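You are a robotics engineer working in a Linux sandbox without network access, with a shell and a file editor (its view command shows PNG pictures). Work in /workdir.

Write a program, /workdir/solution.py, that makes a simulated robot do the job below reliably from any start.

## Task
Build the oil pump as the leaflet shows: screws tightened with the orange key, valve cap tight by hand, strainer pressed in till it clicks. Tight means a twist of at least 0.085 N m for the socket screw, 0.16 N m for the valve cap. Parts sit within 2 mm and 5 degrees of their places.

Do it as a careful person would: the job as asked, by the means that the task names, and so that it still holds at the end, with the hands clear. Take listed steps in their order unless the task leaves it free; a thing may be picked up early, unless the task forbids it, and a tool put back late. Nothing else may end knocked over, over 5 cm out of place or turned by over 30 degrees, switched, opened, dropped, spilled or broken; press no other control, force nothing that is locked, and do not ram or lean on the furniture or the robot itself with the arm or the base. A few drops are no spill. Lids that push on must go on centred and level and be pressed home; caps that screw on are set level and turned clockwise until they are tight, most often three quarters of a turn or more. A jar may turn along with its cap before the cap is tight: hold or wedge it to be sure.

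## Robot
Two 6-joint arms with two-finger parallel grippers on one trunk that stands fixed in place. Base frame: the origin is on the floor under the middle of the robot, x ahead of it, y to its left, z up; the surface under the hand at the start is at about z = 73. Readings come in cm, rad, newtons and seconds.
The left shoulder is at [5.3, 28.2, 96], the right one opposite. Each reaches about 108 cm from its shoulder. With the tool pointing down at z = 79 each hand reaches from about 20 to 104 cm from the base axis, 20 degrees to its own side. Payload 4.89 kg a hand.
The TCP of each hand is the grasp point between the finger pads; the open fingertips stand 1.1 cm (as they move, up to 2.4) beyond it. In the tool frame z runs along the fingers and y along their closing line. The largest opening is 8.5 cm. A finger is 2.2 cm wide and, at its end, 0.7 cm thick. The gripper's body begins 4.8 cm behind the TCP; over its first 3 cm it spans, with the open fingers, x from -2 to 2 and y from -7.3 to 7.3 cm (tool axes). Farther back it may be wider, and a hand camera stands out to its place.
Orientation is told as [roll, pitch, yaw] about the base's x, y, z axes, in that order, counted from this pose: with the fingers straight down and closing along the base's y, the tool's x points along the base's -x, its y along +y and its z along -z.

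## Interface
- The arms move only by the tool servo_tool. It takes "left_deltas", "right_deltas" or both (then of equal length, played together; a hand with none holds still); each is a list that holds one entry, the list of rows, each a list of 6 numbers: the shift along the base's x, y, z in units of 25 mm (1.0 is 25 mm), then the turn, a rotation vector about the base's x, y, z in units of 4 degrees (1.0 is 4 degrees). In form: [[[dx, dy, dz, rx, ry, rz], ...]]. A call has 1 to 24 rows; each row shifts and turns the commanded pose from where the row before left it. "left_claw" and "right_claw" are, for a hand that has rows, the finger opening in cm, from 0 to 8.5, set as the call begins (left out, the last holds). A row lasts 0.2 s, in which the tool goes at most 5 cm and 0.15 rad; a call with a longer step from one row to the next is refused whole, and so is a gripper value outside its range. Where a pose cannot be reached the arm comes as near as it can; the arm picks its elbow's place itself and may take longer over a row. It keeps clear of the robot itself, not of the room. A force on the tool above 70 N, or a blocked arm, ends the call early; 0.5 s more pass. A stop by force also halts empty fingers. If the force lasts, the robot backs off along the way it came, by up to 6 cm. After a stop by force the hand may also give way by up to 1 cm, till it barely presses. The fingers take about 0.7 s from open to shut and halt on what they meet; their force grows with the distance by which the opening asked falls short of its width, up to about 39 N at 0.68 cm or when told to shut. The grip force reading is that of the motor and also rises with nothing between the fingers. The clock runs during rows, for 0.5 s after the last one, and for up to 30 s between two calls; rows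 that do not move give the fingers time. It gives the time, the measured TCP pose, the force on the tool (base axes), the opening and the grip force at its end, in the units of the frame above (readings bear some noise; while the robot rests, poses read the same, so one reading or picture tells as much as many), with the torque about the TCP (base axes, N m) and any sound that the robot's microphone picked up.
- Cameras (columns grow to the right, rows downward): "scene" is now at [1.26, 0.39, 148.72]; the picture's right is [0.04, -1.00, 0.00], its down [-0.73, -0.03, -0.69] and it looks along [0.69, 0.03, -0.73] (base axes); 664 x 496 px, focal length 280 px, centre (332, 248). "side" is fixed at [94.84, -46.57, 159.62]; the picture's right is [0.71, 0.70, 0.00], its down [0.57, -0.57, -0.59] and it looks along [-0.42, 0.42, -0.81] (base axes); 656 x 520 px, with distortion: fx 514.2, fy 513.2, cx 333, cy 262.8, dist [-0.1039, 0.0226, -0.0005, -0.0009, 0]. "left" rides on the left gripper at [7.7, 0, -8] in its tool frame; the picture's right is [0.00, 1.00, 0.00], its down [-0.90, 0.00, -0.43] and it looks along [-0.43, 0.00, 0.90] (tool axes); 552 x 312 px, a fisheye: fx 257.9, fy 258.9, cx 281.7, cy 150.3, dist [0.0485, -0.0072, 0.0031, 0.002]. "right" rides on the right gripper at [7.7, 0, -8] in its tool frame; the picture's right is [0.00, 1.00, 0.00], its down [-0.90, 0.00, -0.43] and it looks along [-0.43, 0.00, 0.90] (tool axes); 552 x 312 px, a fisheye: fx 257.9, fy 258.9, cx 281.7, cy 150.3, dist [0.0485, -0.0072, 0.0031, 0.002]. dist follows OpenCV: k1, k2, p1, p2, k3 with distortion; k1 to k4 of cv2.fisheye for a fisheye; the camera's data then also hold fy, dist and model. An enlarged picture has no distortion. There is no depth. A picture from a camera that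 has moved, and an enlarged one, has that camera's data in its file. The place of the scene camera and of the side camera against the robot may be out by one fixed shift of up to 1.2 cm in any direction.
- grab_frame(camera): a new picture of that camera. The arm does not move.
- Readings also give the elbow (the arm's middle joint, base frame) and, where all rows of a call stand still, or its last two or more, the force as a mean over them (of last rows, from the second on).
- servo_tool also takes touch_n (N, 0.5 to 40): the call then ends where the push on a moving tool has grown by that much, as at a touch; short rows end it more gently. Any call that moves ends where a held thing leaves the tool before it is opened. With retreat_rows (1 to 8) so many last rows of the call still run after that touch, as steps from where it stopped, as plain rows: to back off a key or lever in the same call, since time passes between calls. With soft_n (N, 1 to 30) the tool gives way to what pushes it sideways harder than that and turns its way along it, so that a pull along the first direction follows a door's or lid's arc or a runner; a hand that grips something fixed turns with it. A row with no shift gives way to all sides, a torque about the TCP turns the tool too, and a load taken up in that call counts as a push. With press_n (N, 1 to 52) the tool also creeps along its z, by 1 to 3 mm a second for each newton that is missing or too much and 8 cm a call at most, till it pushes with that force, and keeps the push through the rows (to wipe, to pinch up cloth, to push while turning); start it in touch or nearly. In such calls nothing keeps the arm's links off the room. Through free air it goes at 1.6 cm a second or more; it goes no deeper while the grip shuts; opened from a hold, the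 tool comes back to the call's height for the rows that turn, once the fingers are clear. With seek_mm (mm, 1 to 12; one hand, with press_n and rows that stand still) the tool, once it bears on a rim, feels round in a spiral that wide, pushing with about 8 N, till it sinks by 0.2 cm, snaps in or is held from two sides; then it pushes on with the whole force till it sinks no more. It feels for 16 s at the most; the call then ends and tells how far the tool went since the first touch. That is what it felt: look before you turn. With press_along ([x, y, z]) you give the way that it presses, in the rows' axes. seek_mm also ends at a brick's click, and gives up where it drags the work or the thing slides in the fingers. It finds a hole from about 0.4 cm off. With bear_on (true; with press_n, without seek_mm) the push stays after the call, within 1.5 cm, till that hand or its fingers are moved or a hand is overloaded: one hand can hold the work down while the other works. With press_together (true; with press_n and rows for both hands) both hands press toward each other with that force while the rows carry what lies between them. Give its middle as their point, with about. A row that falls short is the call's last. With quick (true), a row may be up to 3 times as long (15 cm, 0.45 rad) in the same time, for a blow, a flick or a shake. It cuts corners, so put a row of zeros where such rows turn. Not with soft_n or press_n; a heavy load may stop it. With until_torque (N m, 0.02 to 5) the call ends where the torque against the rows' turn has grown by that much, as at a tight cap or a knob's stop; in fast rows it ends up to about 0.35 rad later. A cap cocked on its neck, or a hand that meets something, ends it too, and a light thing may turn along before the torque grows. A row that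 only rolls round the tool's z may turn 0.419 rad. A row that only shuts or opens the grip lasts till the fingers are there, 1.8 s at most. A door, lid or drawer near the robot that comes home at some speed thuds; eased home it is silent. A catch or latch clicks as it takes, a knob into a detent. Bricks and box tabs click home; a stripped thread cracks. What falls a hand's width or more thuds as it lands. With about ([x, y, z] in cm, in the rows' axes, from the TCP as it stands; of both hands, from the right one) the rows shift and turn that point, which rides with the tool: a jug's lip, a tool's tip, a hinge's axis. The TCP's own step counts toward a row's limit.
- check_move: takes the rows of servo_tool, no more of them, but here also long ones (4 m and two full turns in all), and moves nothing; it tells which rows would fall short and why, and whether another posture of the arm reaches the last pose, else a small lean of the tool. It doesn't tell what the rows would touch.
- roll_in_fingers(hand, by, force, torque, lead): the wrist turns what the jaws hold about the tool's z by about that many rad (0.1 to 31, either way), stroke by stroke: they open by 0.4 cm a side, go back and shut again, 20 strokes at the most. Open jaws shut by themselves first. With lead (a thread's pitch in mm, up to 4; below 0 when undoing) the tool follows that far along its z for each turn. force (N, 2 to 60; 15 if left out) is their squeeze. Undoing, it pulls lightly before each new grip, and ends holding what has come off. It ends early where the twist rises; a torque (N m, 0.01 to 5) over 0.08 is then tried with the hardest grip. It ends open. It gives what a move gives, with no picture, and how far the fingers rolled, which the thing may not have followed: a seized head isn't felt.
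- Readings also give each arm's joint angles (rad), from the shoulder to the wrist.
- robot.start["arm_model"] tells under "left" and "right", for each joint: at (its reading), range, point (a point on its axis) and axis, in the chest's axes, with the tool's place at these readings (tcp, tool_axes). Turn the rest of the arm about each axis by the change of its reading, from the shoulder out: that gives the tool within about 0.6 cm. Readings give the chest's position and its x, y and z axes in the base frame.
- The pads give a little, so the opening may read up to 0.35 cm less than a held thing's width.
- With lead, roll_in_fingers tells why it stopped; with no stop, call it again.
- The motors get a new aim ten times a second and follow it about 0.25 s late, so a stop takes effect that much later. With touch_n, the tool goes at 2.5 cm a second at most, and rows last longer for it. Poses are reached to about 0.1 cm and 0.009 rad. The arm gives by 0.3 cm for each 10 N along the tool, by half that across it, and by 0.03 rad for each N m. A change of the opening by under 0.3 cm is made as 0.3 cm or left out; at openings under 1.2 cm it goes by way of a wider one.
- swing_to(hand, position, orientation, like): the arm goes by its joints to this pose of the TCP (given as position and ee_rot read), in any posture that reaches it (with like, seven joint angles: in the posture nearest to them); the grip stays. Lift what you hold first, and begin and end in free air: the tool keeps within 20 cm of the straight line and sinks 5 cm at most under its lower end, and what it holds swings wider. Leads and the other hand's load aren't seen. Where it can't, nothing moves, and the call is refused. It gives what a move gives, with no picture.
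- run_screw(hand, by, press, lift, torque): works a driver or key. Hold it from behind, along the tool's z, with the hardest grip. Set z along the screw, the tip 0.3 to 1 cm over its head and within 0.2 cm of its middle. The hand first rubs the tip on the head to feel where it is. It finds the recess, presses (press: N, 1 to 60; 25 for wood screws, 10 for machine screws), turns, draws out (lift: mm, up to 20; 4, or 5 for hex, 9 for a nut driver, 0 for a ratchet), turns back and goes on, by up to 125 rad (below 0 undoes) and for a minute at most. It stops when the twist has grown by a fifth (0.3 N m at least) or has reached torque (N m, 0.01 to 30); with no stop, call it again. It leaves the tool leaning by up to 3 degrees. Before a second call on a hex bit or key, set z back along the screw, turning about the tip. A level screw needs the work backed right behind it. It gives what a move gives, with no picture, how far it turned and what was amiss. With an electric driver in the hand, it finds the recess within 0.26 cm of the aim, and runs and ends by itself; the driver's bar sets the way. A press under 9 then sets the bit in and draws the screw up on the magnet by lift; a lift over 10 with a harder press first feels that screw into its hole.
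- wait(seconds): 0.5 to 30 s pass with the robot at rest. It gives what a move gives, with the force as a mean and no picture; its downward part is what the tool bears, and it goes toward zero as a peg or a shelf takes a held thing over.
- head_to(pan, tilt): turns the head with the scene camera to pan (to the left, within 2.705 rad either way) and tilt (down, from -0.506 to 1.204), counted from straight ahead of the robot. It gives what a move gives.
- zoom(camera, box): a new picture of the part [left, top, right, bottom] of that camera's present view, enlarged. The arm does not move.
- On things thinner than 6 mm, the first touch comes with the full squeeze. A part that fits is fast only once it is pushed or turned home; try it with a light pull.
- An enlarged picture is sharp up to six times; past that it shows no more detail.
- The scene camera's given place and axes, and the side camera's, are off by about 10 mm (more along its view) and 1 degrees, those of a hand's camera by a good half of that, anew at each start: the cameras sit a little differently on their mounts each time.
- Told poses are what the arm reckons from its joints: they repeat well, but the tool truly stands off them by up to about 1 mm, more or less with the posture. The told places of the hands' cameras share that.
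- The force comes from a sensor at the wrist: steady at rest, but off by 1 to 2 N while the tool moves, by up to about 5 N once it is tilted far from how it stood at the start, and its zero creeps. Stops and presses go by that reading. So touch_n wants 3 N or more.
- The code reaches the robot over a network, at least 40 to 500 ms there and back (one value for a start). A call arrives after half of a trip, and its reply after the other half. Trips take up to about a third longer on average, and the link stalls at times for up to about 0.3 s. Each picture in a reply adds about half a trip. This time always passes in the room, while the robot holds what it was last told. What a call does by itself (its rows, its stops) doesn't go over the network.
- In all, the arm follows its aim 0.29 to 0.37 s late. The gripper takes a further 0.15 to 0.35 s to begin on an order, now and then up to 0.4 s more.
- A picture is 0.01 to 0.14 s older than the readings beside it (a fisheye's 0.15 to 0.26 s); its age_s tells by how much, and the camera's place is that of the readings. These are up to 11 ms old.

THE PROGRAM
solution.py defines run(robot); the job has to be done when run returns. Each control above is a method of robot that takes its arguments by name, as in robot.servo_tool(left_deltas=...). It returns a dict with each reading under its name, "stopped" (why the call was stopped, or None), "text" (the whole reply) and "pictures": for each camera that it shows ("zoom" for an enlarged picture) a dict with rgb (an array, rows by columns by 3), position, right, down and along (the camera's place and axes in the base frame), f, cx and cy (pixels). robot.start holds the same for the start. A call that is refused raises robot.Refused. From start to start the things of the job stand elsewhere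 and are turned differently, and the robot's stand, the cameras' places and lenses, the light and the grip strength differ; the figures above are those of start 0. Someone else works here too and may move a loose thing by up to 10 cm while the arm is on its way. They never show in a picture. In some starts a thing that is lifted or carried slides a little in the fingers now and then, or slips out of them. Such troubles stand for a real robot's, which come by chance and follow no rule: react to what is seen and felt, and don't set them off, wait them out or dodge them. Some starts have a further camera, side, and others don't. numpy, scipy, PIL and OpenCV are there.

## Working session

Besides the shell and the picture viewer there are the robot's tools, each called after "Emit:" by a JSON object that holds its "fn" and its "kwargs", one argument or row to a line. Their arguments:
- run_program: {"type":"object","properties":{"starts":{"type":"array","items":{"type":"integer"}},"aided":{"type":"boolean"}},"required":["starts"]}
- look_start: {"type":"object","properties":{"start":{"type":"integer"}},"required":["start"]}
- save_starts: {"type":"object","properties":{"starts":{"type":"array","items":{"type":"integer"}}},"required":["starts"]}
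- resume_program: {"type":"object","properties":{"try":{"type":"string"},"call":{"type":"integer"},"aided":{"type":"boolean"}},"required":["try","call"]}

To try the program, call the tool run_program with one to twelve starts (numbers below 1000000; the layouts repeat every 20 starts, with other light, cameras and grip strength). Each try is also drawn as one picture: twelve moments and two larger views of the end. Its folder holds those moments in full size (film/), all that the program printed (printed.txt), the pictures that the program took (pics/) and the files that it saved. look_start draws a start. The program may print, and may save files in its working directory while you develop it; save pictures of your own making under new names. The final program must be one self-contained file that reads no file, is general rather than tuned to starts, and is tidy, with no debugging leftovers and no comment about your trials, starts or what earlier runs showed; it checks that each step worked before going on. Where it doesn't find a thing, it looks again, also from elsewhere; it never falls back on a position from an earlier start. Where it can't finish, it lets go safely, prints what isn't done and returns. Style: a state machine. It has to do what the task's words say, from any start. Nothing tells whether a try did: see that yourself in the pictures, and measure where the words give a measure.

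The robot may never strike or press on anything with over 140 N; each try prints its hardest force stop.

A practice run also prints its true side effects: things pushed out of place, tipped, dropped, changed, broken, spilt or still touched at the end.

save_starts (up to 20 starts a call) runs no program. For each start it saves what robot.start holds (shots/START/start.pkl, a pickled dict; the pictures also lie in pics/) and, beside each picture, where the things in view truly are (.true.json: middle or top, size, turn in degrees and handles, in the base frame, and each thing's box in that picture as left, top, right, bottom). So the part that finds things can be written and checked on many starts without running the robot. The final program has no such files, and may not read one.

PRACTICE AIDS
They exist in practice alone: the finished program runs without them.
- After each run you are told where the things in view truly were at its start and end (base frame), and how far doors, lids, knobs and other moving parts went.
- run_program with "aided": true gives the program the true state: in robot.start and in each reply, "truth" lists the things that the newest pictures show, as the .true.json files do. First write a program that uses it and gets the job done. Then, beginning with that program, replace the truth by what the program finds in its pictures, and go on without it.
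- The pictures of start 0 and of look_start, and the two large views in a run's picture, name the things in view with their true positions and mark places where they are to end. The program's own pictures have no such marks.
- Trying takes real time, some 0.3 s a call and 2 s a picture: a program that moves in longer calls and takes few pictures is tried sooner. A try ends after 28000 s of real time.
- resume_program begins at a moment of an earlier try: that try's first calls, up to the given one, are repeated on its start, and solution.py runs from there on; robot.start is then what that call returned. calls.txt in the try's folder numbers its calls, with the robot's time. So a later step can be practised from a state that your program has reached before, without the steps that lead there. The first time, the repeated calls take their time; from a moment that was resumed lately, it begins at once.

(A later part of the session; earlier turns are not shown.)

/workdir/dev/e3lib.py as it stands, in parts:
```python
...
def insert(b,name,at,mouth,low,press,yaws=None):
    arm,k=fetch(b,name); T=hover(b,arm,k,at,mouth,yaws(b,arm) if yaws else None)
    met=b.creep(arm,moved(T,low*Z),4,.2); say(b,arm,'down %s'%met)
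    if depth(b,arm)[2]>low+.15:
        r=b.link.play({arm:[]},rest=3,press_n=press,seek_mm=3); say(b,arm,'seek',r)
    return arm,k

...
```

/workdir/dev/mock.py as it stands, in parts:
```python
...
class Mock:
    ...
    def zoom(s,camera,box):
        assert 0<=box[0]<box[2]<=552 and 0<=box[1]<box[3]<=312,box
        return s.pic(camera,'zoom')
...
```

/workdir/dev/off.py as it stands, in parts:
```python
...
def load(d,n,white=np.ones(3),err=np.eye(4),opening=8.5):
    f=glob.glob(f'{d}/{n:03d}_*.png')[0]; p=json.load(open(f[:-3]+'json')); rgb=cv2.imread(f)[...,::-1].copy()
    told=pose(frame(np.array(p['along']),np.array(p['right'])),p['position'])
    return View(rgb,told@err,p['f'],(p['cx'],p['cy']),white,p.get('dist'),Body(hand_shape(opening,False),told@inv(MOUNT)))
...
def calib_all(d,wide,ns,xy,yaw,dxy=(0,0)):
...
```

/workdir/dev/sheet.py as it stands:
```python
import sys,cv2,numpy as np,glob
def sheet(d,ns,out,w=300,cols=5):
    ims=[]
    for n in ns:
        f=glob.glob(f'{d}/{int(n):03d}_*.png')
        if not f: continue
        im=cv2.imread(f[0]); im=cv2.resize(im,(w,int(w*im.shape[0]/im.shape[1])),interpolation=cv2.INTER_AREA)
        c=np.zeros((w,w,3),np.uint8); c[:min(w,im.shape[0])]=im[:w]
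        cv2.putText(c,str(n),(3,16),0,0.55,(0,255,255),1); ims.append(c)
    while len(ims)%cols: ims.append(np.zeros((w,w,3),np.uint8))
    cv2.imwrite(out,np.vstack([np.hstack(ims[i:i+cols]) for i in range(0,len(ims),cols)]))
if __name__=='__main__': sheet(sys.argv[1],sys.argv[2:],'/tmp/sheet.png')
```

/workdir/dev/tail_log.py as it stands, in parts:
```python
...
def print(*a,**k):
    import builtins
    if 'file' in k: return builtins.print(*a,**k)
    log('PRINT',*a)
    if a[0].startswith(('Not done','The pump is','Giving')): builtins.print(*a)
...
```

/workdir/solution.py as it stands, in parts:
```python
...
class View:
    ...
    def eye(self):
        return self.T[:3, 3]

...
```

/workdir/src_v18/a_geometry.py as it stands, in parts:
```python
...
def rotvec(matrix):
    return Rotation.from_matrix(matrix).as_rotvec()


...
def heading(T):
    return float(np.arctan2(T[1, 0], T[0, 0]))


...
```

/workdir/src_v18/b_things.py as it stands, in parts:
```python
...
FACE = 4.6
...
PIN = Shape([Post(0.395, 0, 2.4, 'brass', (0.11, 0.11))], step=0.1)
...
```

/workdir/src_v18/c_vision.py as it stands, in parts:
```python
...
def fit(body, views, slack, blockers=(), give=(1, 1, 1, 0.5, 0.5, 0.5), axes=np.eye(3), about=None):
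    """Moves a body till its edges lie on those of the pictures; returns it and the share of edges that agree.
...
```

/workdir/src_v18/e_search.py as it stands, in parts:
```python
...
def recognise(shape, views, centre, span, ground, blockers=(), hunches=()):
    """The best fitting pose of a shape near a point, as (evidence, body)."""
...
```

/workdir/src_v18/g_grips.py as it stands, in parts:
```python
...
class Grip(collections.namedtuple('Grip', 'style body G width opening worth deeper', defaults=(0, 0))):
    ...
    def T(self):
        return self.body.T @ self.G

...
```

Emit:
{"fn": "run_program", "kwargs": {
  "starts": [114],
  "aided": true
}}

```text
start 114: the program ran to its end; ended at 63 s after 53 calls; force stops 0; side effects: none; picture: runs/019_start114/film.png
truly, at the start (base frame, cm): oil pump middle [69.6, 3.1, 76.0], turned 13.0 degrees; long-shafted pump gear middle [68.6, 30.6, 77.1], turned 111.0 degrees; short-shafted pump gear middle [64.2, 14.7, 75.1], turned -121.0 degrees; locating pin middle [57.6, -27.4, 74.2], turned 109.0 degrees; locating pin middle [69.4, -31.4, 75.1], turned 174.0 degrees; pump cover middle [80.0, -18.3, 75.0], turned 17.0 degrees; relief plunger middle [68.0, 22.8, 76.1], turned -16.0 degrees; relief spring middle [70.4, 14.9, 74.6], turned -166.0 degrees; socket screw middle [71.1, -18.7, 74.3], turned -130.0 degrees; socket screw middle [69.6, -25.4, 74.3], turned 102.0 degrees; socket screw middle [72.1, -29.0, 74.3], turned -48.0 degrees; valve cap middle [84.4, 29.9, 74.5], turned 89.0 degrees; oil strainer middle [73.5, 41.5, 75.9], turned -19.0 degrees; pump gear parts board middle [69.5, 30.5, 74.0], turned -86.0 degrees; t-handled hex key middle [75.0, -29.0, 79.0], turned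 -90.0 degrees; pump cover parts board middle [71.0, -22.0, 75.4], turned -90.0 degrees
truly, at the end (base frame, cm): oil pump middle [69.6, 3.1, 76.0], turned 13.0 degrees; long-shafted pump gear middle [68.6, 30.6, 77.1], turned 111.0 degrees; short-shafted pump gear middle [64.2, 14.7, 75.1], turned -121.0 degrees; locating pin middle [57.6, -27.4, 74.2], turned 109.0 degrees; locating pin middle [69.4, -31.4, 75.1], turned 174.0 degrees; pump cover middle [80.0, -18.3, 75.0], turned 17.0 degrees; relief plunger middle [68.0, 22.8, 76.1], turned -16.0 degrees; relief spring middle [70.4, 14.9, 74.6], turned -166.0 degrees; socket screw middle [71.1, -18.7, 74.3], turned -130.0 degrees; socket screw middle [69.6, -25.4, 74.3], turned 102.0 degrees; socket screw middle [72.1, -29.0, 74.3], turned -48.0 degrees; valve cap middle [84.4, 29.9, 74.5], turned 89.0 degrees; oil strainer middle [73.5, 41.5, 75.9], turned -19.0 degrees; oil pump leaflet middle [96.5, 3.5, 86.3], turned -90.0 degrees; pump gear parts board middle [69.5, 30.5, 74.0], turned -86.0 degrees; pump cover parts board middle [71.0, -22.0, 75.4], turned -90.0 degrees
left dt 0.00 age 0.18 image shift cm [-0.    -0.031] pose: reply->pic [0. 0. 0.] pic->later [0.01 0.   0.  ] 0.0022
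left dt 0.00 age 0.18 image shift cm [-0.02   0.003] pose: reply->pic [0. 0. 0.] pic->later [0.01 0.01 0.  ] 0.0000
left dt 0.00 age 0.17 image shift cm [-0.017  0.024] pose: reply->pic [0. 0. 0.] pic->later [ 0.    0.01 -0.01] 0.0020
left dt 0.00 age 0.20 image shift cm [-0.008 -0.014] pose: reply->pic [0. 0. 0.] pic->later [-0.01  0.    0.  ] 0.0020
left dt 0.00 age 0.19 image shift cm [-0.002  0.016] pose: reply->pic [0. 0. 0.] pic->later [-0.01 -0.01 -0.02] 0.0010
left dt 0.00 age 0.18 image shift cm [0.001 0.006] pose: reply->pic [0. 0. 0.] pic->later [ 0.   -0.04  0.  ] 0.0010
right dt 0.00 age 0.23 image shift cm [ 0.017 -0.049] pose: reply->pic [0. 0. 0.] pic->later [ 0.01 -0.03  0.  ] 0.0010
right dt 0.00 age 0.23 image shift cm [0.07 0.07] pose: reply->pic [0. 0. 0.] pic->later [0.02 0.   0.02] 0.0020
right dt 0.00 age 0.25 image shift cm [0.002 0.006] pose: reply->pic [0. 0. 0.] pic->later [ 0.01 -0.01  0.  ] 0.0020
right dt 0.00 age 0.23 image shift cm [ 0.001 -0.004] pose: reply->pic [0. 0. 0.] pic->later [ 0.01 -0.01  0.02] 0.0000
right dt 0.00 age 0.23 image shift cm [-0.002  0.011] pose: reply->pic [0. 0. 0.] pic->later [-0.01  0.02 -0.01] 0.0010
right dt 0.00 age 0.24 image shift cm [0.005 0.012] pose: reply->pic [0. 0. 0.] pic->later [ 0.01  0.01 -0.01] 0.0020
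left [-0.113  0.45   0.548] [ 0.512 -0.293 -0.172]
right [-0.244 -0.084 -0.294] [ 0.698  0.687 -1.033]
[69.607  3.191 72.969] 13.245959700964423
[{'name': 'oil pump', 'centre': [69.6, 3.1, 76.0], 'size': [18.0, 11.0, 6.0], 'yaw': 13.0, 'tilt': 0, 'foot_top_z': [73.0, 79.0]}]
```

```bash
cd /workdir; cp dev/solution_v18.py solution.py; export OMP_NUM_THREADS=1 OPENBLAS_NUM_THREADS=1; cat > /tmp/b.py <<'E'
import glob,cv2,json,numpy as np,sys
fs=sorted(glob.glob(sys.argv[1]+'/pics/*zoom.png'))
for a,b in zip(fs[::2],fs[1::2]):
    A,B=(cv2.GaussianBlur(cv2.imread(f,0).astype(np.float32),(0,0),1.5) for f in (a,b))
    ja,jb=(json.load(open(f[:-3]+'json')) for f in (a,b))
    _,W=cv2.findTransformECC(A,B,np.eye(2,3,dtype=np.float32),cv2.MOTION_AFFINE)
    c=np.array([*np.array(A.shape[::-1])/2,1])
    print(a[-12:],'rot %.2f deg'%np.degrees((W[1,0]-W[0,1])/2),'scale %.4f'%((W[0,0]+W[1,1])/2),'shift px',(W@c-c[:2]-(jb['cx']-ja['cx'],jb['cy']-ja['cy'])).round(1),'told roll %.2f'%np.degrees(np.dot(ja['right'],jb['down'])),ja['age_s'])
E
python3 /tmp/b.py runs/019_start114; cat runs/019_start114/calls.txt | head -14; paste <(head -30 runs/018_start114/calls.txt) | head -12
```

```text
007_zoom.png rot 0.02 deg scale 0.9988 shift px [ 0.1 -0.7] told roll 0.03 0.183
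011_zoom.png rot 0.02 deg scale 0.9996 shift px [-0.4  0.1] told roll 0.04 0.178
016_zoom.png rot -0.09 deg scale 1.0006 shift px [-0.5  0.5] told roll -0.04 0.17
021_zoom.png rot -0.05 deg scale 0.9991 shift px [-0.1 -0.3] told roll -0.03 0.196
025_zoom.png rot 0.04 deg scale 1.0006 shift px [-0.1  0.3] told roll 0.02 0.188
030_zoom.png rot 0.05 deg scale 0.9998 shift px [0.1 0.2] told roll 0.05 0.184
036_zoom.png rot -0.01 deg scale 0.9982 shift px [ 0.2 -1.1] told roll -0.01 0.232
041_zoom.png rot 0.20 deg scale 0.9950 shift px [1.6 1.9] told roll 0.05 0.234
046_zoom.png rot -0.10 deg scale 1.0002 shift px [0.2 0.2] told roll -0.04 0.253
050_zoom.png rot -0.05 deg scale 0.9981 shift px [ 0.1 -0.1] told roll -0.05 0.225
055_zoom.png rot 0.08 deg scale 0.9997 shift px [-0.1  0.4] told roll 0.06 0.23
060_zoom.png rot 0.01 deg scale 0.9999 shift px [0.2 0.4] told roll -0.03 0.243
1 1.5 s servo_tool
2 1.6 s grab_frame
3 1.6 s grab_frame
4 4.6 s servo_tool
5 7.2 s servo_tool
6 7.2 s zoom
7 8.8 s wait
8 8.9 s zoom
9 11.7 s servo_tool
10 11.7 s zoom
11 13.3 s wait
12 13.4 s zoom
13 16.2 s servo_tool
14 16.3 s zoom
1 1.5 s servo_tool
2 1.6 s grab_frame
3 1.6 s grab_frame
4 4.5 s servo_tool
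5 7.0 s servo_tool
6 7.1 s zoom
7 9.9 s servo_tool
8 10.0 s zoom
9 12.8 s servo_tool
10 12.8 s zoom
11 15.8 s servo_tool
12 15.8 s zoom
```

```bash
cd /workdir; export OMP_NUM_THREADS=1 OPENBLAS_NUM_THREADS=1; cp -r runs/019_start114/pics keep/018/q114; cat > /tmp/a.py <<'E'
sys_path=__import__('sys').path; sys_path.insert(0,'/workdir/dev')
from off import *
d='/workdir/keep/018/p114'; q='/workdir/keep/018/q114'
ns=sorted(int(f.split('/')[-1][:-9]) for f in glob.glob(q+'/*_zoom.png'))
yaw=np.radians(13)
for name,dd,wide,nn in (('018 L',d,2,[7,9,12,14,17,19]),('first L',q,2,ns[:12:2]),('second L',q,2,ns[1:12:2]),('018 R',d,3,[23,26,28,31,33,35]),('first R',q,3,ns[12::2]),('second R',q,3,ns[13::2])):
    white,views,found=calib_all(dd,wide,nn,(69.5,3.2),yaw)
    a,p,e,each=max(found,key=lambda t:t[0]); print(name,'%.2f'%a,p.T[:3,3],'%.1f'%np.degrees(heading(p.T)),e[:3,3],np.degrees(rotvec(e[:3,:3])),np.array(each))
    if 'R' in name:
        vs=[load(d,n,white,e) for n in (175,177,179)]
        ev,b=recognise(PIN,vs,np.array([57.6,-27.4,74.2]),0.9,73); print('   pin',ev,b.T[:3,3],b.axis)
E
python3 /tmp/a.py
```

```text
018 L 0.63 [69.61  3.1  73.05] 13.4 [-0.14  0.56  0.51] [ 0.68 -0.11 -0.93] [0.73 0.8  0.47 0.8  0.62 0.78]
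first L 0.69 [69.58  3.12 73.01] 12.6 [-0.13  0.47  0.51] [ 0.5  -0.28 -0.12] [0.7  0.8  0.77 0.79 0.69 0.76]
second L 0.71 [69.58  3.11 72.97] 12.6 [-0.11  0.45  0.55] [ 0.51 -0.29 -0.17] [0.78 0.8  0.75 0.8  0.7  0.76]
018 R 0.67 [69.63  3.17 73.06] 14.0 [-0.38 -0.03 -0.35] [ 0.68  1.16 -1.7 ] [0.73 0.82 0.63 0.81 0.75 0.76]
   pin 0.7132363546405014 [ 57.67 -27.2   73.19] [-0.01 -0.01  1.  ]
first R 0.68 [69.58  3.24 73.01] 13.0 [-0.13  0.01 -0.34] [ 0.86  0.52 -0.91] [0.69 0.83 0.71 0.82 0.76 0.71]
   pin 0.8638535200182087 [ 57.63 -27.25  72.97] [ 0.01 -0.01  1.  ]
second R 0.70 [69.61  3.19 72.97] 13.3 [-0.25 -0.08 -0.29] [ 0.7   0.7  -1.06] [0.82 0.81 0.73 0.83 0.7  0.73]
   pin 0.8050901323702935 [ 57.63 -27.29  72.98] [ 0.   -0.01  1.  ]
```

```bash
cd /workdir; export OMP_NUM_THREADS=1 OPENBLAS_NUM_THREADS=1; cat > /tmp/b.py <<'E'
import glob,cv2,json,numpy as np,sys
fs=sorted(glob.glob('keep/018/q114/*zoom.png'))[1::2]
gs=['keep/018/p114/%03d_zoom.png'%n for n in (7,9,12,14,17,19,23,26,28,31,33,35)]
for a,b in zip(gs,fs):
    A,B=(cv2.GaussianBlur(cv2.imread(f,0).astype(np.float32),(0,0),1.5) for f in (a,b))
    ja,jb=(json.load(open(f[:-3]+'json')) for f in (a,b))
    _,W=cv2.findTransformECC(A,B,np.eye(2,3,dtype=np.float32),cv2.MOTION_AFFINE)
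    c=np.array([*np.array(A.shape[::-1])/2,1])
    print(a[-12:],'rot %.2f deg'%np.degrees((W[1,0]-W[0,1])/2),'scale %.4f'%((W[0,0]+W[1,1])/2),'shift px',(W@c-c[:2]-(jb['cx']-ja['cx'],jb['cy']-ja['cy'])).round(1),'told roll %.2f'%np.degrees(np.dot(ja['right'],jb['down'])),(np.array(ja['position'])-jb['position']).round(2),np.degrees(np.array(ja['along'])-jb['along']).round(2),ja['age_s'],ja['f'],jb['f'])
E
python3 /tmp/b.py
```

```text
007_zoom.png rot -0.16 deg scale 0.9985 shift px [-1.8  0.9] told roll -0.13 [ 0.02 -0.03 -0.01] [ 0.14 -0.15  0.05] 0.187 504.0 504.0
009_zoom.png rot 0.14 deg scale 1.0048 shift px [ 1.2 -1.2] told roll 0.05 [0.02 0.01 0.01] [ 0.12  0.11 -0.02] 0.187 546.0 548.6
012_zoom.png rot -0.23 deg scale 0.9952 shift px [-2.1  0.9] told roll -0.19 [0.02 0.03 0.08] [-0.04 -0.05 -0.03] 0.201 636.8 632.2
014_zoom.png rot 0.08 deg scale 0.9980 shift px [ 0.4 -0.1] told roll 0.15 [ 0.01 -0.06 -0.09] [-0.03  0.14  0.06] 0.188 545.7 545.7
017_zoom.png rot 0.08 deg scale 1.0073 shift px [ 0.5 -4.7] told roll -0.00 [0.01 0.15 0.04] [-0.41 -0.39 -0.07] 0.198 574.9 574.9
019_zoom.png rot 0.11 deg scale 1.0036 shift px [0.2 2.8] told roll -0.10 [-0.16 -0.01 -0.13] [0.7  0.14 0.39] 0.176 574.9 578.0
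023_zoom.png rot -0.37 deg scale 1.0024 shift px [-2.7 -0.5] told roll -0.23 [ 0.04 -0.16  0.18] [-0.1  -0.04 -0.03] 0.246 504.0 504.0
026_zoom.png rot 0.55 deg scale 0.9998 shift px [1.7 0. ] told roll 0.68 [0.1  0.   0.04] [-0.19  0.02 -0.05] 0.247 545.7 545.7
028_zoom.png rot -0.57 deg scale 0.9958 shift px [0.3 2.6] told roll -0.32 [ 0.01 -0.16  0.18] [-0.05  0.46 -0.04] 0.227 635.7 632.2
031_zoom.png rot -0.30 deg scale 0.9990 shift px [-3.4  3.1] told roll -0.06 [ 0.11 -0.08  0.03] [0.13 0.21 0.12] 0.227 548.6 548.6
033_zoom.png rot -0.05 deg scale 0.9975 shift px [-1.1  1.5] told roll -0.05 [ 0.04 -0.03  0.18] [ 0.   -0.13 -0.05] 0.251 574.9 571.7
035_zoom.png rot 0.09 deg scale 1.0004 shift px [-1.   0.9] told roll 0.01 [0.19 0.04 0.15] [-0.4  -0.27 -0.13] 0.232 574.9 574.9
```

```bash
cd /workdir; export OMP_NUM_THREADS=1 OPENBLAS_NUM_THREADS=1; cat > /tmp/a.py <<'E'
sys_path=__import__('sys').path; sys_path.insert(0,'/workdir/dev')
from off import *
d='/workdir/keep/018/p114'; q='/workdir/keep/018/q114'
ns=sorted(int(f.split('/')[-1][:-9]) for f in glob.glob(q+'/*_zoom.png'))
yaw=np.radians(13)
for wide,old,first,second in ((2,[7,9,12,14,17,19],ns[:12:2],ns[1:12:2]),(3,[23,26,28,31,33,35],ns[12::2],ns[13::2])):
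    white,views,found=calib_all(q,wide,second,(69.5,3.2),yaw)
    a,p,e,each=max(found,key=lambda t:t[0])
    for trio in zip(old,first,second):
        out=[]
        for dd,n in zip((d,q,q),trio):
            v=load(dd,n,white,e); b,ag=fit(p,[v],0.3,give=(1,1,.01,1e-4,1e-4,.1),about=FACE*Z)
            out.append('%s %5.2f %.2f'%(np.array2string((b.T-p.T)[:2,3],formatter={'float':'{:5.2f}'.format}),np.degrees(heading(b.T)-heading(p.T)),ag))
        print(trio,' | '.join(out))
E
python3 /tmp/a.py
```

```text
(7, 7, 9) [ 0.04 -0.02] -0.01 0.77 | [ 0.02 -0.01] -0.02 0.78 | [ 0.00 -0.01] -0.00 0.79
(9, 11, 14) [ 0.04  0.01]  0.04 0.81 | [ 0.01  0.01]  0.03 0.80 | [ 0.00 -0.00] -0.01 0.80
(12, 16, 18) [ 0.06  0.08]  0.11 0.79 | [ 0.01  0.02]  0.09 0.78 | [ 0.02  0.01]  0.11 0.78
(14, 21, 23) [-0.00 -0.01] -0.10 0.80 | [-0.00  0.01] -0.10 0.80 | [ 0.00  0.00] -0.08 0.80
(17, 25, 28) [ 0.00 -0.03]  0.05 0.70 | [-0.02 -0.00]  0.08 0.70 | [-0.01  0.00]  0.00 0.70
(19, 30, 32) [ 0.01  0.03]  0.04 0.76 | [-0.00  0.03]  0.04 0.77 | [-0.01 -0.01]  0.02 0.77
(23, 36, 39) [ 0.03 -0.08]  0.03 0.81 | [ 0.03 -0.02]  0.03 0.81 | [-0.01 -0.01]  0.04 0.83
(26, 41, 43) [ 0.03  0.00]  0.01 0.82 | [-0.09  0.03]  0.04 0.82 | [ 0.01 -0.00] -0.05 0.83
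(28, 46, 48) [-0.00  0.01]  0.01 0.79 | [-0.02  0.03]  0.03 0.79 | [-0.01  0.03]  0.09 0.79
(31, 50, 53) [ 0.01 -0.02] -0.16 0.85 | [ 0.01  0.01] -0.14 0.84 | [ 0.01  0.01] -0.10 0.84
(33, 55, 57) [-0.01  0.00]  0.08 0.76 | [-0.05 -0.01]  0.12 0.77 | [-0.04 -0.01]  0.06 0.77
(35, 60, 62) [ 0.00 -0.06]  0.03 0.76 | [-0.02 -0.04]  0.03 0.75 | [-0.00 -0.01]  0.05 0.75
```

```bash
cd /workdir; cat > /tmp/c.py <<'E'
import glob,re,json
for d in sorted(glob.glob('runs/01[5-7]_*')):
    s=int(d.split('start')[1])
    try: L=open(d+'/log.txt').read()
    except: continue
    hs=[float(l.split()[-1]) for l in L.split('\n') if '  calibrate ' in l]
    t=None
    for f in glob.glob(f'shots/{s%20}/pics/*.true.json'):
        j=json.load(open(f)); j=j if isinstance(j,list) else j.get('things',j)
        for x in j:
            if x['name']=='oil pump': t=x['yaw']
    print(d[5:],t,[round((h-t+90)%180-90,1) for h in hs], 'spots',L.count('  spot '),end=' || ')
E
python3 /tmp/c.py; cat dev/mock.py | head -70
```

```text
015_start23 -7.0 [-0.1, -0.6] spots 25 || 015_start24 -169.0 [0.4, 1.1] spots 26 || 015_start25 -90.0 [-0.3, 0.1] spots 13 || 015_start28 86.0 [0.1, -0.9] spots 12 || 015_start30 -112.0 [-0.5, -0.1] spots 24 || 015_start31 71.0 [-0.2, 0.4] spots 13 || 015_start34 13.0 [-0.7, -1.0] spots 9 || 015_start35 -90.0 [0.2, -0.6] spots 48 || 015_start38 33.0 [-0.6, -0.1] spots 16 || 015_start39 -22.0 [-0.8, -0.2] spots 14 || 016_start20 -90.0 [-0.5, -0.2] spots 15 || 016_start27 59.0 [0.2, 0.2] spots 11 || 016_start29 -166.0 [0.4, 0.8] spots 10 || 016_start32 -90.0 [0.1, 0.3] spots 11 || 016_start33 25.0 [-0.2, -0.3] spots 9 || 016_start36 177.0 [-0.2, -0.7] spots 11 || 016_start41 -2.0 [0.2, -0.3] spots 15 || 016_start42 23.0 [0.2, 0.3] spots 9 || 016_start46 95.0 [0.3, -0.3]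 spots 14 || 016_start77 -90.0 [-0.2, -0.2] spots 9 || 017_start20 -90.0 [-0.4, -0.0] spots 9 || 017_start24 -169.0 [0.5, 0.2] spots 9 || 017_start27 59.0 [0.5, 0.7] spots 9 || 017_start29 -166.0 [0.3, 0.4] spots 9 || 017_start31 71.0 [0.2, 1.2] spots 9 || 017_start32 -90.0 [-0.4, -0.3] spots 9 || 017_start33 25.0 [-0.4, -0.5] spots 9 || 017_start34 13.0 [-0.9, -0.8] spots 9 || 017_start35 -90.0 [0.4, -0.5] spots 9 || 017_start38 33.0 [0.0, -0.2] spots 10 || # kinematic stand-in for the robot with oracle vision: checks the logic and the planning
import glob,pickle,sys,time,traceback
for _f in sorted(glob.glob('/workdir/src/*.py')): exec(compile(open(_f).read(),_f,'exec'))
np.set_printoptions(precision=2,suppress=True,linewidth=170)
LYING={'long gear':(68,122,90),'short gear':(55,125,90),'plunger':(96,84),'spring':(90,),'cap':(90,180),'strainer':(67,180),'pin':(90,),'screw':(79,79,180),'cover':(0,180),'key':(90,90,-1)}
class Stop(BaseException): pass
class Mock:
    class Refused(Exception): pass
    def __init__(s,st,seed,scatter=0,trouble=0,verbose=False):
        s.rng=np.random.default_rng(seed); s.start=pickle.load(open(f'/workdir/shots/{st}/start.pkl','rb')); W=pickle.load(open(f'/workdir/dev/world{st}.pkl','rb'))
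        s.fixed={n:Body(sh,W[n]) for n,sh in(('pump',PUMP),('gear board',GEAR_BOARD),('cover board',COVER_BOARD),('post',KEY_POST),('leaflet',LEAFLET))}
        s.fixed['table']=Body(Shape([Block(*zip(*W['table']))]),pose()); s.fixed['wall']=Body(Shape([Block((-50,150),(W['wall'],150),(0,250))]),pose())
        s.fixed['back wall']=Body(Shape([Block((W['table'][1][0],200),(-150,150),(0,250))]),pose())
        s.parts=[[KINDS[k],Body(KINDS[k].shape,T)] for k,T in W['parts']]
        key=[p for p in s.parts if p[0].name=='key'][0][1]; s.fixed['post']=Body(KEY_POST,pose(W['post'][:3,:3],(*key.T[:2,3],73)))
        s.T={a:pose(Rotation.from_euler('xyz',s.start[a+'_ee_rot']).as_matrix()@HAND_DOWN,s.start[a+'_position']) for a in('left','right')}
        s.mount={a:inv(s.T[a])@pose(frame(s.start['pictures'][a]['along'],s.start['pictures'][a]['right']),s.start['pictures'][a]['position']) for a in s.T}
        s.open=dict.fromkeys(s.T,8.53); s.held={}; s.clock=0; s.calls=0; s.pics=0; s.turn=collections.Counter(); s.trouble=trouble; s.notes=[]; s.verbose=verbose; s.tag=''; s.done=set()
        for p in s.parts:
            if p[0].name!='key' and s.rng.random()<scatter: s.drop(p,p[1].middle,10,p[0].name=='screw' or s.rng.random()<.5)
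    def note(s,t):
        s.notes.append(f'{s.tag}: {t}')
        if s.verbose: print('   !',t)
    def drop(s,p,near,far,lying=True):
        k,b=p
        for i in range(3000):
            tilt=np.radians(s.rng.choice(LYING[k.name])) if lying and k.name in LYING else np.pi/2 if k.name=='key' else 0
            if k.name=='key' and tilt==0: tilt=np.pi/2
            x=Body(k.shape,pose(rot(s.rng.uniform(0,6.3)*Z)@(rot(tilt*X) if tilt>=0 else rot(np.radians(69)*Y)))); c=near+np.append(s.rng.uniform(-1,1,2)*(far+i/100),0)
            x=x.at(moved(x.T,c-x.middle)); x=x.at(moved(x.T,(s.rng.choice([73,73.9])+.01-x.bottom)*Z))
            pts=apply(x.T,k.shape.surface(.2)); low=pts[pts[:,2]<x.bottom+.12]
            if min(o.distance(pts).min() for o in s.bodies([p]))>-.001 and np.min([o.distance(low) for o in s.fixed.values()],0).max()<.16 and x.middle[0]<s.fixed['leaflet'].T[0,3]-2: p[1]=x; return
    def bodies(s,without=()): return list(s.fixed.values())+[p[1] for p in s.parts if not any(p is q for q in without)]
    def reply(s,stopped=None,text='',**more):
        s.calls+=1
        if s.calls>4000: raise Stop('too many calls')
        r=dict(stopped=stopped,text=text,clock=s.clock,pictures={},**more)
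        for a,T in s.T.items(): r.update({a+'_position':T[:3,3].tolist(),a+'_ee_rot':Rotation.from_matrix(T[:3,:3]@HAND_DOWN).as_euler('xyz').tolist(),a+'_width':s.open[a]})
        return r
    def seat(s,p):
        for step in STEPS:
            if step.kind is p[0]:
                o=apply(inv(s.fixed[step.base].T@shift(*step.at)),max(p[0].twins(p[1]),key=lambda x:x.axis[2]).T[:3,3])
                if np.hypot(*o[:2])<.2 and abs(p[1].axis[2])>.99: return step,o[2]
        return None,0
    def claw(s,a,w):
        if a in s.held:
            if w>s.open[a]+.1:
                p=s.held.pop(a)[0]; s.open[a]=w
                if not any(p is q[0] for q in s.held.values()):
                    step,z=s.seat(p)
                    if step and z<step.mouth: p[1]=p[1].at(moved(p[1].T,(min(z,step.rest)-z)*Z))
                    elif min(o.distance(apply(p[1].T,p[0].shape.surface(.2))).min() for o in s.bodies([p]))>.3: s.note('dropped '+p[0].name); s.drop(p,p[1].middle,5)
            return
        if w<s.open[a]:
            best=None
            for p in s.parts:
                q=apply(inv(s.T[a])@p[1].T,p[0].shape.surface(.1)); tip=fingertip(p[0].top[0])
                q=q[(np.abs(q[:,0])<1.1)&(q[:,2]<tip)&(q[:,2]>tip-3.7)&(np.abs(q[:,1])<s.open[a]/2+.05)]
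                if len(q) and np.ptp(q[:,1])>w: best=p,np.ptp(q[:,1]),(q[:,1].max()+q[:,1].min())/2
            if best:
                p,s.open[a],off=best
                if not any(p is q[0] for q in s.held.values()): p[1]=p[1].at(moved(p[1].T,-off*s.T[a][:3,1]))
                s.held[a]=p,inv(s.T[a])@p[1].T; return
        s.open[a]=w
    def put(s,a,T):
        s.T[a]=T
        if a in s.held: p,G=s.held[a]; p[1]=p[1].at(T@G)
    def hit(s,a):
        T=s.T[a]; own=[s.held[a][0]] if a in s.held else []
```

```bash
cd /workdir; ls keep/018/p114 | grep png | awk -F_ '{print $1+0}' | sort -n > /tmp/n.txt; python3 dev/sheet.py keep/018/p114 $(awk '$1>=776&&$1<=782 || $1>=1087&&$1<=1108 || $1>=1445&&$1<=1454' /tmp/n.txt | tail -15) $(awk '$1>=2292&&$1<=2332' /tmp/n.txt | head -15); sed -n 2215,2260p runs/018_start114/calls.txt | awk '{printf "%s:%s ", $1, substr($4,1,2)}'
```

```text
2215:se 2216:se 2217:se 2218:se 2219:se 2220:se 2221:zo 2222:se 2223:se 2224:se 2225:gr 2226:zo 2227:se 2228:se 2229:zo 2230:zo 2231:se 2232:zo 2233:zo 2234:se 2235:se 2236:se 2237:se 2238:se 2239:se 2240:se 2241:se 2242:se 2243:se 2244:se 2245:se 2246:se 2247:se 2248:se 2249:se 2250:wa 2251:se 2252:zo 2253:se 2254:zo 2255:se 2256:zo 2257:se 2258:gr 2259:zo 2260:zo 
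```

View /tmp/sheet.png

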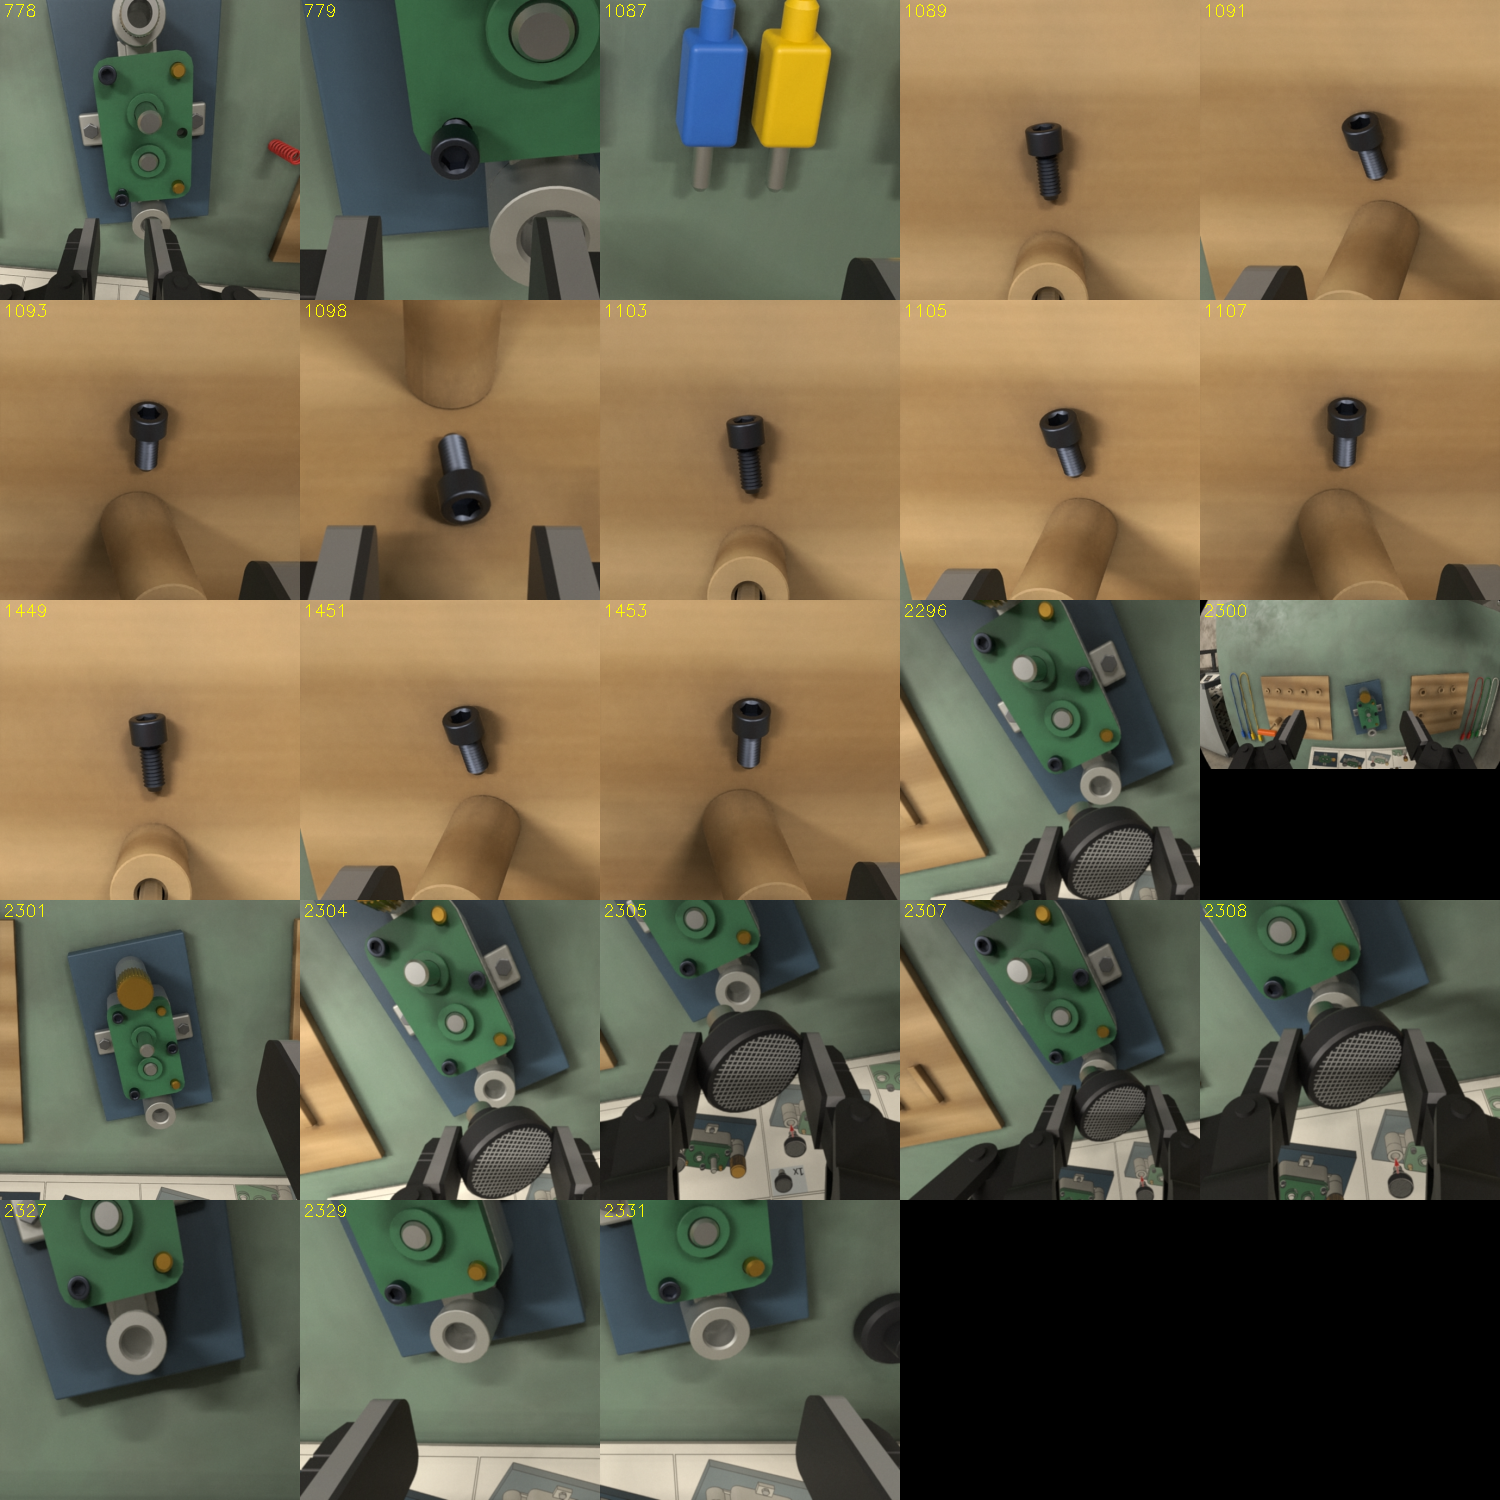

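```bash
cd /workdir; python3 dev/sheet.py keep/018/p114 $(awk '$1>=2274&&$1<=2296' /tmp/n.txt | tail -10) $(awk '$1>=2345' /tmp/n.txt | head -20); sed -n 2199,2325p runs/018_start114/calls.txt | awk '{printf "%s:%s ", $1, substr($4,1,2)}'; sed -n 60,157p src/g_grips.py
```

```text
2199:ro 2200:se 2201:se 2202:zo 2203:zo 2204:se 2205:se 2206:se 2207:zo 2208:se 2209:zo 2210:se 2211:zo 2212:se 2213:se 2214:zo 2215:se 2216:se 2217:se 2218:se 2219:se 2220:se 2221:zo 2222:se 2223:se 2224:se 2225:gr 2226:zo 2227:se 2228:se 2229:zo 2230:zo 2231:se 2232:zo 2233:zo 2234:se 2235:se 2236:se 2237:se 2238:se 2239:se 2240:se 2241:se 2242:se 2243:se 2244:se 2245:se 2246:se 2247:se 2248:se 2249:se 2250:wa 2251:se 2252:zo 2253:se 2254:zo 2255:se 2256:zo 2257:se 2258:gr 2259:zo 2260:zo 2261:zo 2262:zo 2263:se 2264:gr 2265:zo 2266:zo 2267:zo 2268:zo 2269:se 2270:zo 2271:se 2272:zo 2273:se 2274:zo 2275:se 2276:se 2277:zo 2278:se 2279:se 2280:se 2281:se 2282:se 2283:se 2284:se 2285:se 2286:zo 2287:se 2288:se 2289:se 2290:se 2291:se 2292:zo 2293:zo 2294:se 2295:zo 2296:se 2297:se 2298:se 2299:se 2300:se 2301:se 2302:se 2303:se 2304:zo 2305:se 2306:se 2307:se 2308:gr 2309:zo 2310:se 2311:se 2312:zo 2313:zo 2314:se 2315:zo 2316:zo 2317:se 2318:se 2319:se 2320:se 2321:se 2322:se 2323:zo 2324:zo 2325:se def pinch(width, point, ahead, closing, depth=0.0, across=0.0):
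    """The tool pose at which a point lies between the pads, so deep behind their ends and so far off their middle."""
    axes = np.column_stack([np.cross(closing, ahead), closing, ahead])
    return pose(axes, point - axes @ (across, 0, fingertip(width) - depth))


def sideways(slant, roll):
    """The ways ahead and of closing for a hand that comes at an upright axis from the side."""
    return -bearing(roll, np.pi - slant), bearing(roll - np.pi / 2)


def top_grips(kind, body):
    width, tips = kind.top
    if body.axis[2] > 0.4:
        spins = spread(0, np.pi, 0.17) if kind.shape.round else [np.pi / 2]
        asides = (0, -1.7, 1.7) if kind.shape is COVER else [0]
        for spin, aside, short in itertools.product(spins, asides, (0, 0.15, 0.3)):
            G = pinch(width, np.array([aside, 0, tips + short]), -Z, bearing(spin))
            yield G, width, -3 * short - 0.3 * abs(aside), 0


def flank_grips(kind, body):
    width, low, limit, aside = kind.flank
    least_depth, full_depth = (0.4, 1.2) if kind.shape is KEY else (0, 0.7)
    up = body.T[2, :3]
    rolls = (0, np.pi) if aside else np.arctan2(up[1], up[0]) + np.linspace(0, 2 * np.pi, 28, endpoint=False)
    for slant, depth in itertools.product(np.radians([90, 101, 112, 78, 62, 45]), (1.0, 0.6, 0.44, 0.32, 0.22)):
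        height = limit - depth * (np.cos(slant) + np.sin(slant)) + min(0, (1.3 + depth) * np.cos(slant))
        G = pinch(width, np.array([aside, 0, height]), *sideways(slant, 0), depth, depth - PAD_HALF_WIDTH)
        line = apply(inv(G), grid([aside], [0], spread(low, limit, 0.05))[0, 0])
        held = 0.05 * np.sum((np.abs(line[:, 0]) < PAD_HALF_WIDTH - 0.05) & (line[:, 2] < fingertip(width) - 0.1))
        worth = min(held, 1) + 1.5 * min(depth, 0.3 + 0.2 * width) - 0.6 * abs(slant - np.pi / 2)
        for roll in rolls:
            rolled = pose(rot(roll * Z)) @ G
            lean = angle(rolled[:3, 2], -up)
            if held > 0.4 and lean < 1.15 and depth > least_depth:
                yield rolled, width, worth - 0.3 * lean, max(full_depth - depth, 0) * (slant > 1.3)


def rough_grips(kind, body):
    spots = [(x, 0, 9.4) for x in (-2.4, 2.4)] if kind.shape is KEY else [kind.shape.middle]
    flat = np.arctan2(body.axis[1], body.axis[0]) if kind.shape.round else heading(body.T)
    for spot, turn in itertools.product(apply(body.T, spots), np.linspace(0, np.pi, 12, endpoint=False)):
        closing, points = bearing(flat + turn), apply(body.T, kind.shape.surface(0.2)) - spot
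        between = points[np.abs(points @ np.cross(closing, Z)) < PAD_HALF_WIDTH + 0.9] @ closing
        low, high = between.min(), between.max()
        if high - low < FULL_OPEN - 1.2:
            for lean, depth, across in itertools.product((0, -0.3, 0.3, -0.6, 0.6, -0.85, 0.85), (0.8, 0.45, 0.3, 0.15),
                                                         (0, -0.5, 0.5, -0.85, 0.85)):
                T = pinch(high - low, spot + closing * (low + high) / 2, rot(lean * closing) @ -Z,
                          closing, depth, across)
                askew = abs(np.sin(2 * turn)) + 0.3 * abs(np.cos(turn))
                worth = 2 * min(depth, 0.5) - 0.5 * abs(across) - 0.3 * abs(lean) - 0.6 * askew
                yield inv(body.T) @ T, high - low, worth, max(0.6 - depth, 0)


def ranked_grips(bench, arm, name, kind, style, clutter, tried):
    """The grips of one style for which the fingertips have room, the best first."""
    source = {Style.TOP: top_grips, Style.FLANK: flank_grips, Style.ROUGH: rough_grips}[style]
    grips = [Grip(style, body, G, width, width + play, worth - cost, deeper)
             for body in kind.twins(bench.things[name]) for G, width, worth, deeper in source(kind, body)
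             for play, cost in ((1.2, 0), (0.6, 0.3))]

    def ends(opening, back=0.0):
        return np.array([apply(grip.T, finger_ends(round(opening(grip), 2)) - back * Z) for grip in grips])

    def room(opening, back=0.0):
        return bench.clearance(ends(opening, back), [name], 1.0).min(1)

    for test in (lambda: room(lambda grip: grip.width) - 0.02,
                 lambda: room(lambda grip: grip.opening) - 0.02,
                 lambda: bench.things[name].distance(ends(lambda grip: grip.width + 0.25)).min(1)):
        grips = grips and list(itertools.compress(grips, test() > 0))
    if not grips:
        return []
    scores = (3 * np.minimum(room(lambda grip: grip.opening, 0.25), 0.3)
              + 1.5 * np.minimum(room(lambda grip: grip.opening, 0.6), 0.6))
    for index, grip in enumerate(grips):
        T = grip.T
        x, y, z = apply(inv(T), clutter).T
        caught = ((np.abs(x) < PAD_HALF_WIDTH + 0.1) & (np.abs(y) < grip.opening / 2 + 0.8)
                  & (z < fingertip(grip.width) + 0.25))
        repeats = sum(abs(T[:3, 1] @ other[:3, 1]) > 0.99 and T[:3, 2] @ other[:3, 2] > 0.99 for other in tried)
        scores[index] += grip.worth - min(0.1 * caught.sum(), 1.5) - 0.7 * repeats - 0.1 * abs(np.sin(arm.spin(T)))
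    return [grips[index] for index in np.argsort(-scores)]


def feasible(bench, arm, name, grip, destination=None):
    """Whether the whole arm has room for a grip, and for bringing the part to its destination with it."""
    def room(back, opening):
        return bench.room(arm, grip.T @ shift(z=-back), opening, [name], alone=True)

    points, radii = hand_balls(round(grip.width + 0.25, 1))
    return (room(0, grip.opening) > 0 and room(0, grip.width) > 0 and room(1.5, grip.opening) > 0.1
            and bench.room(arm, grip.T @ shift(z=-STANDOFF), grip.opening, alone=True) > 0.1
            and bench.room_between(arm, grip.T @ shift(z=-STANDOFF), bench.other(arm).home, grip.opening) > 2
            and (grip.body.distance(apply(grip.T, points)) - radii).min() > -0.05
            and (destination is None or bench.room(arm, destination @ grip.G, grip.opening, alone=True) > -0.3))
```

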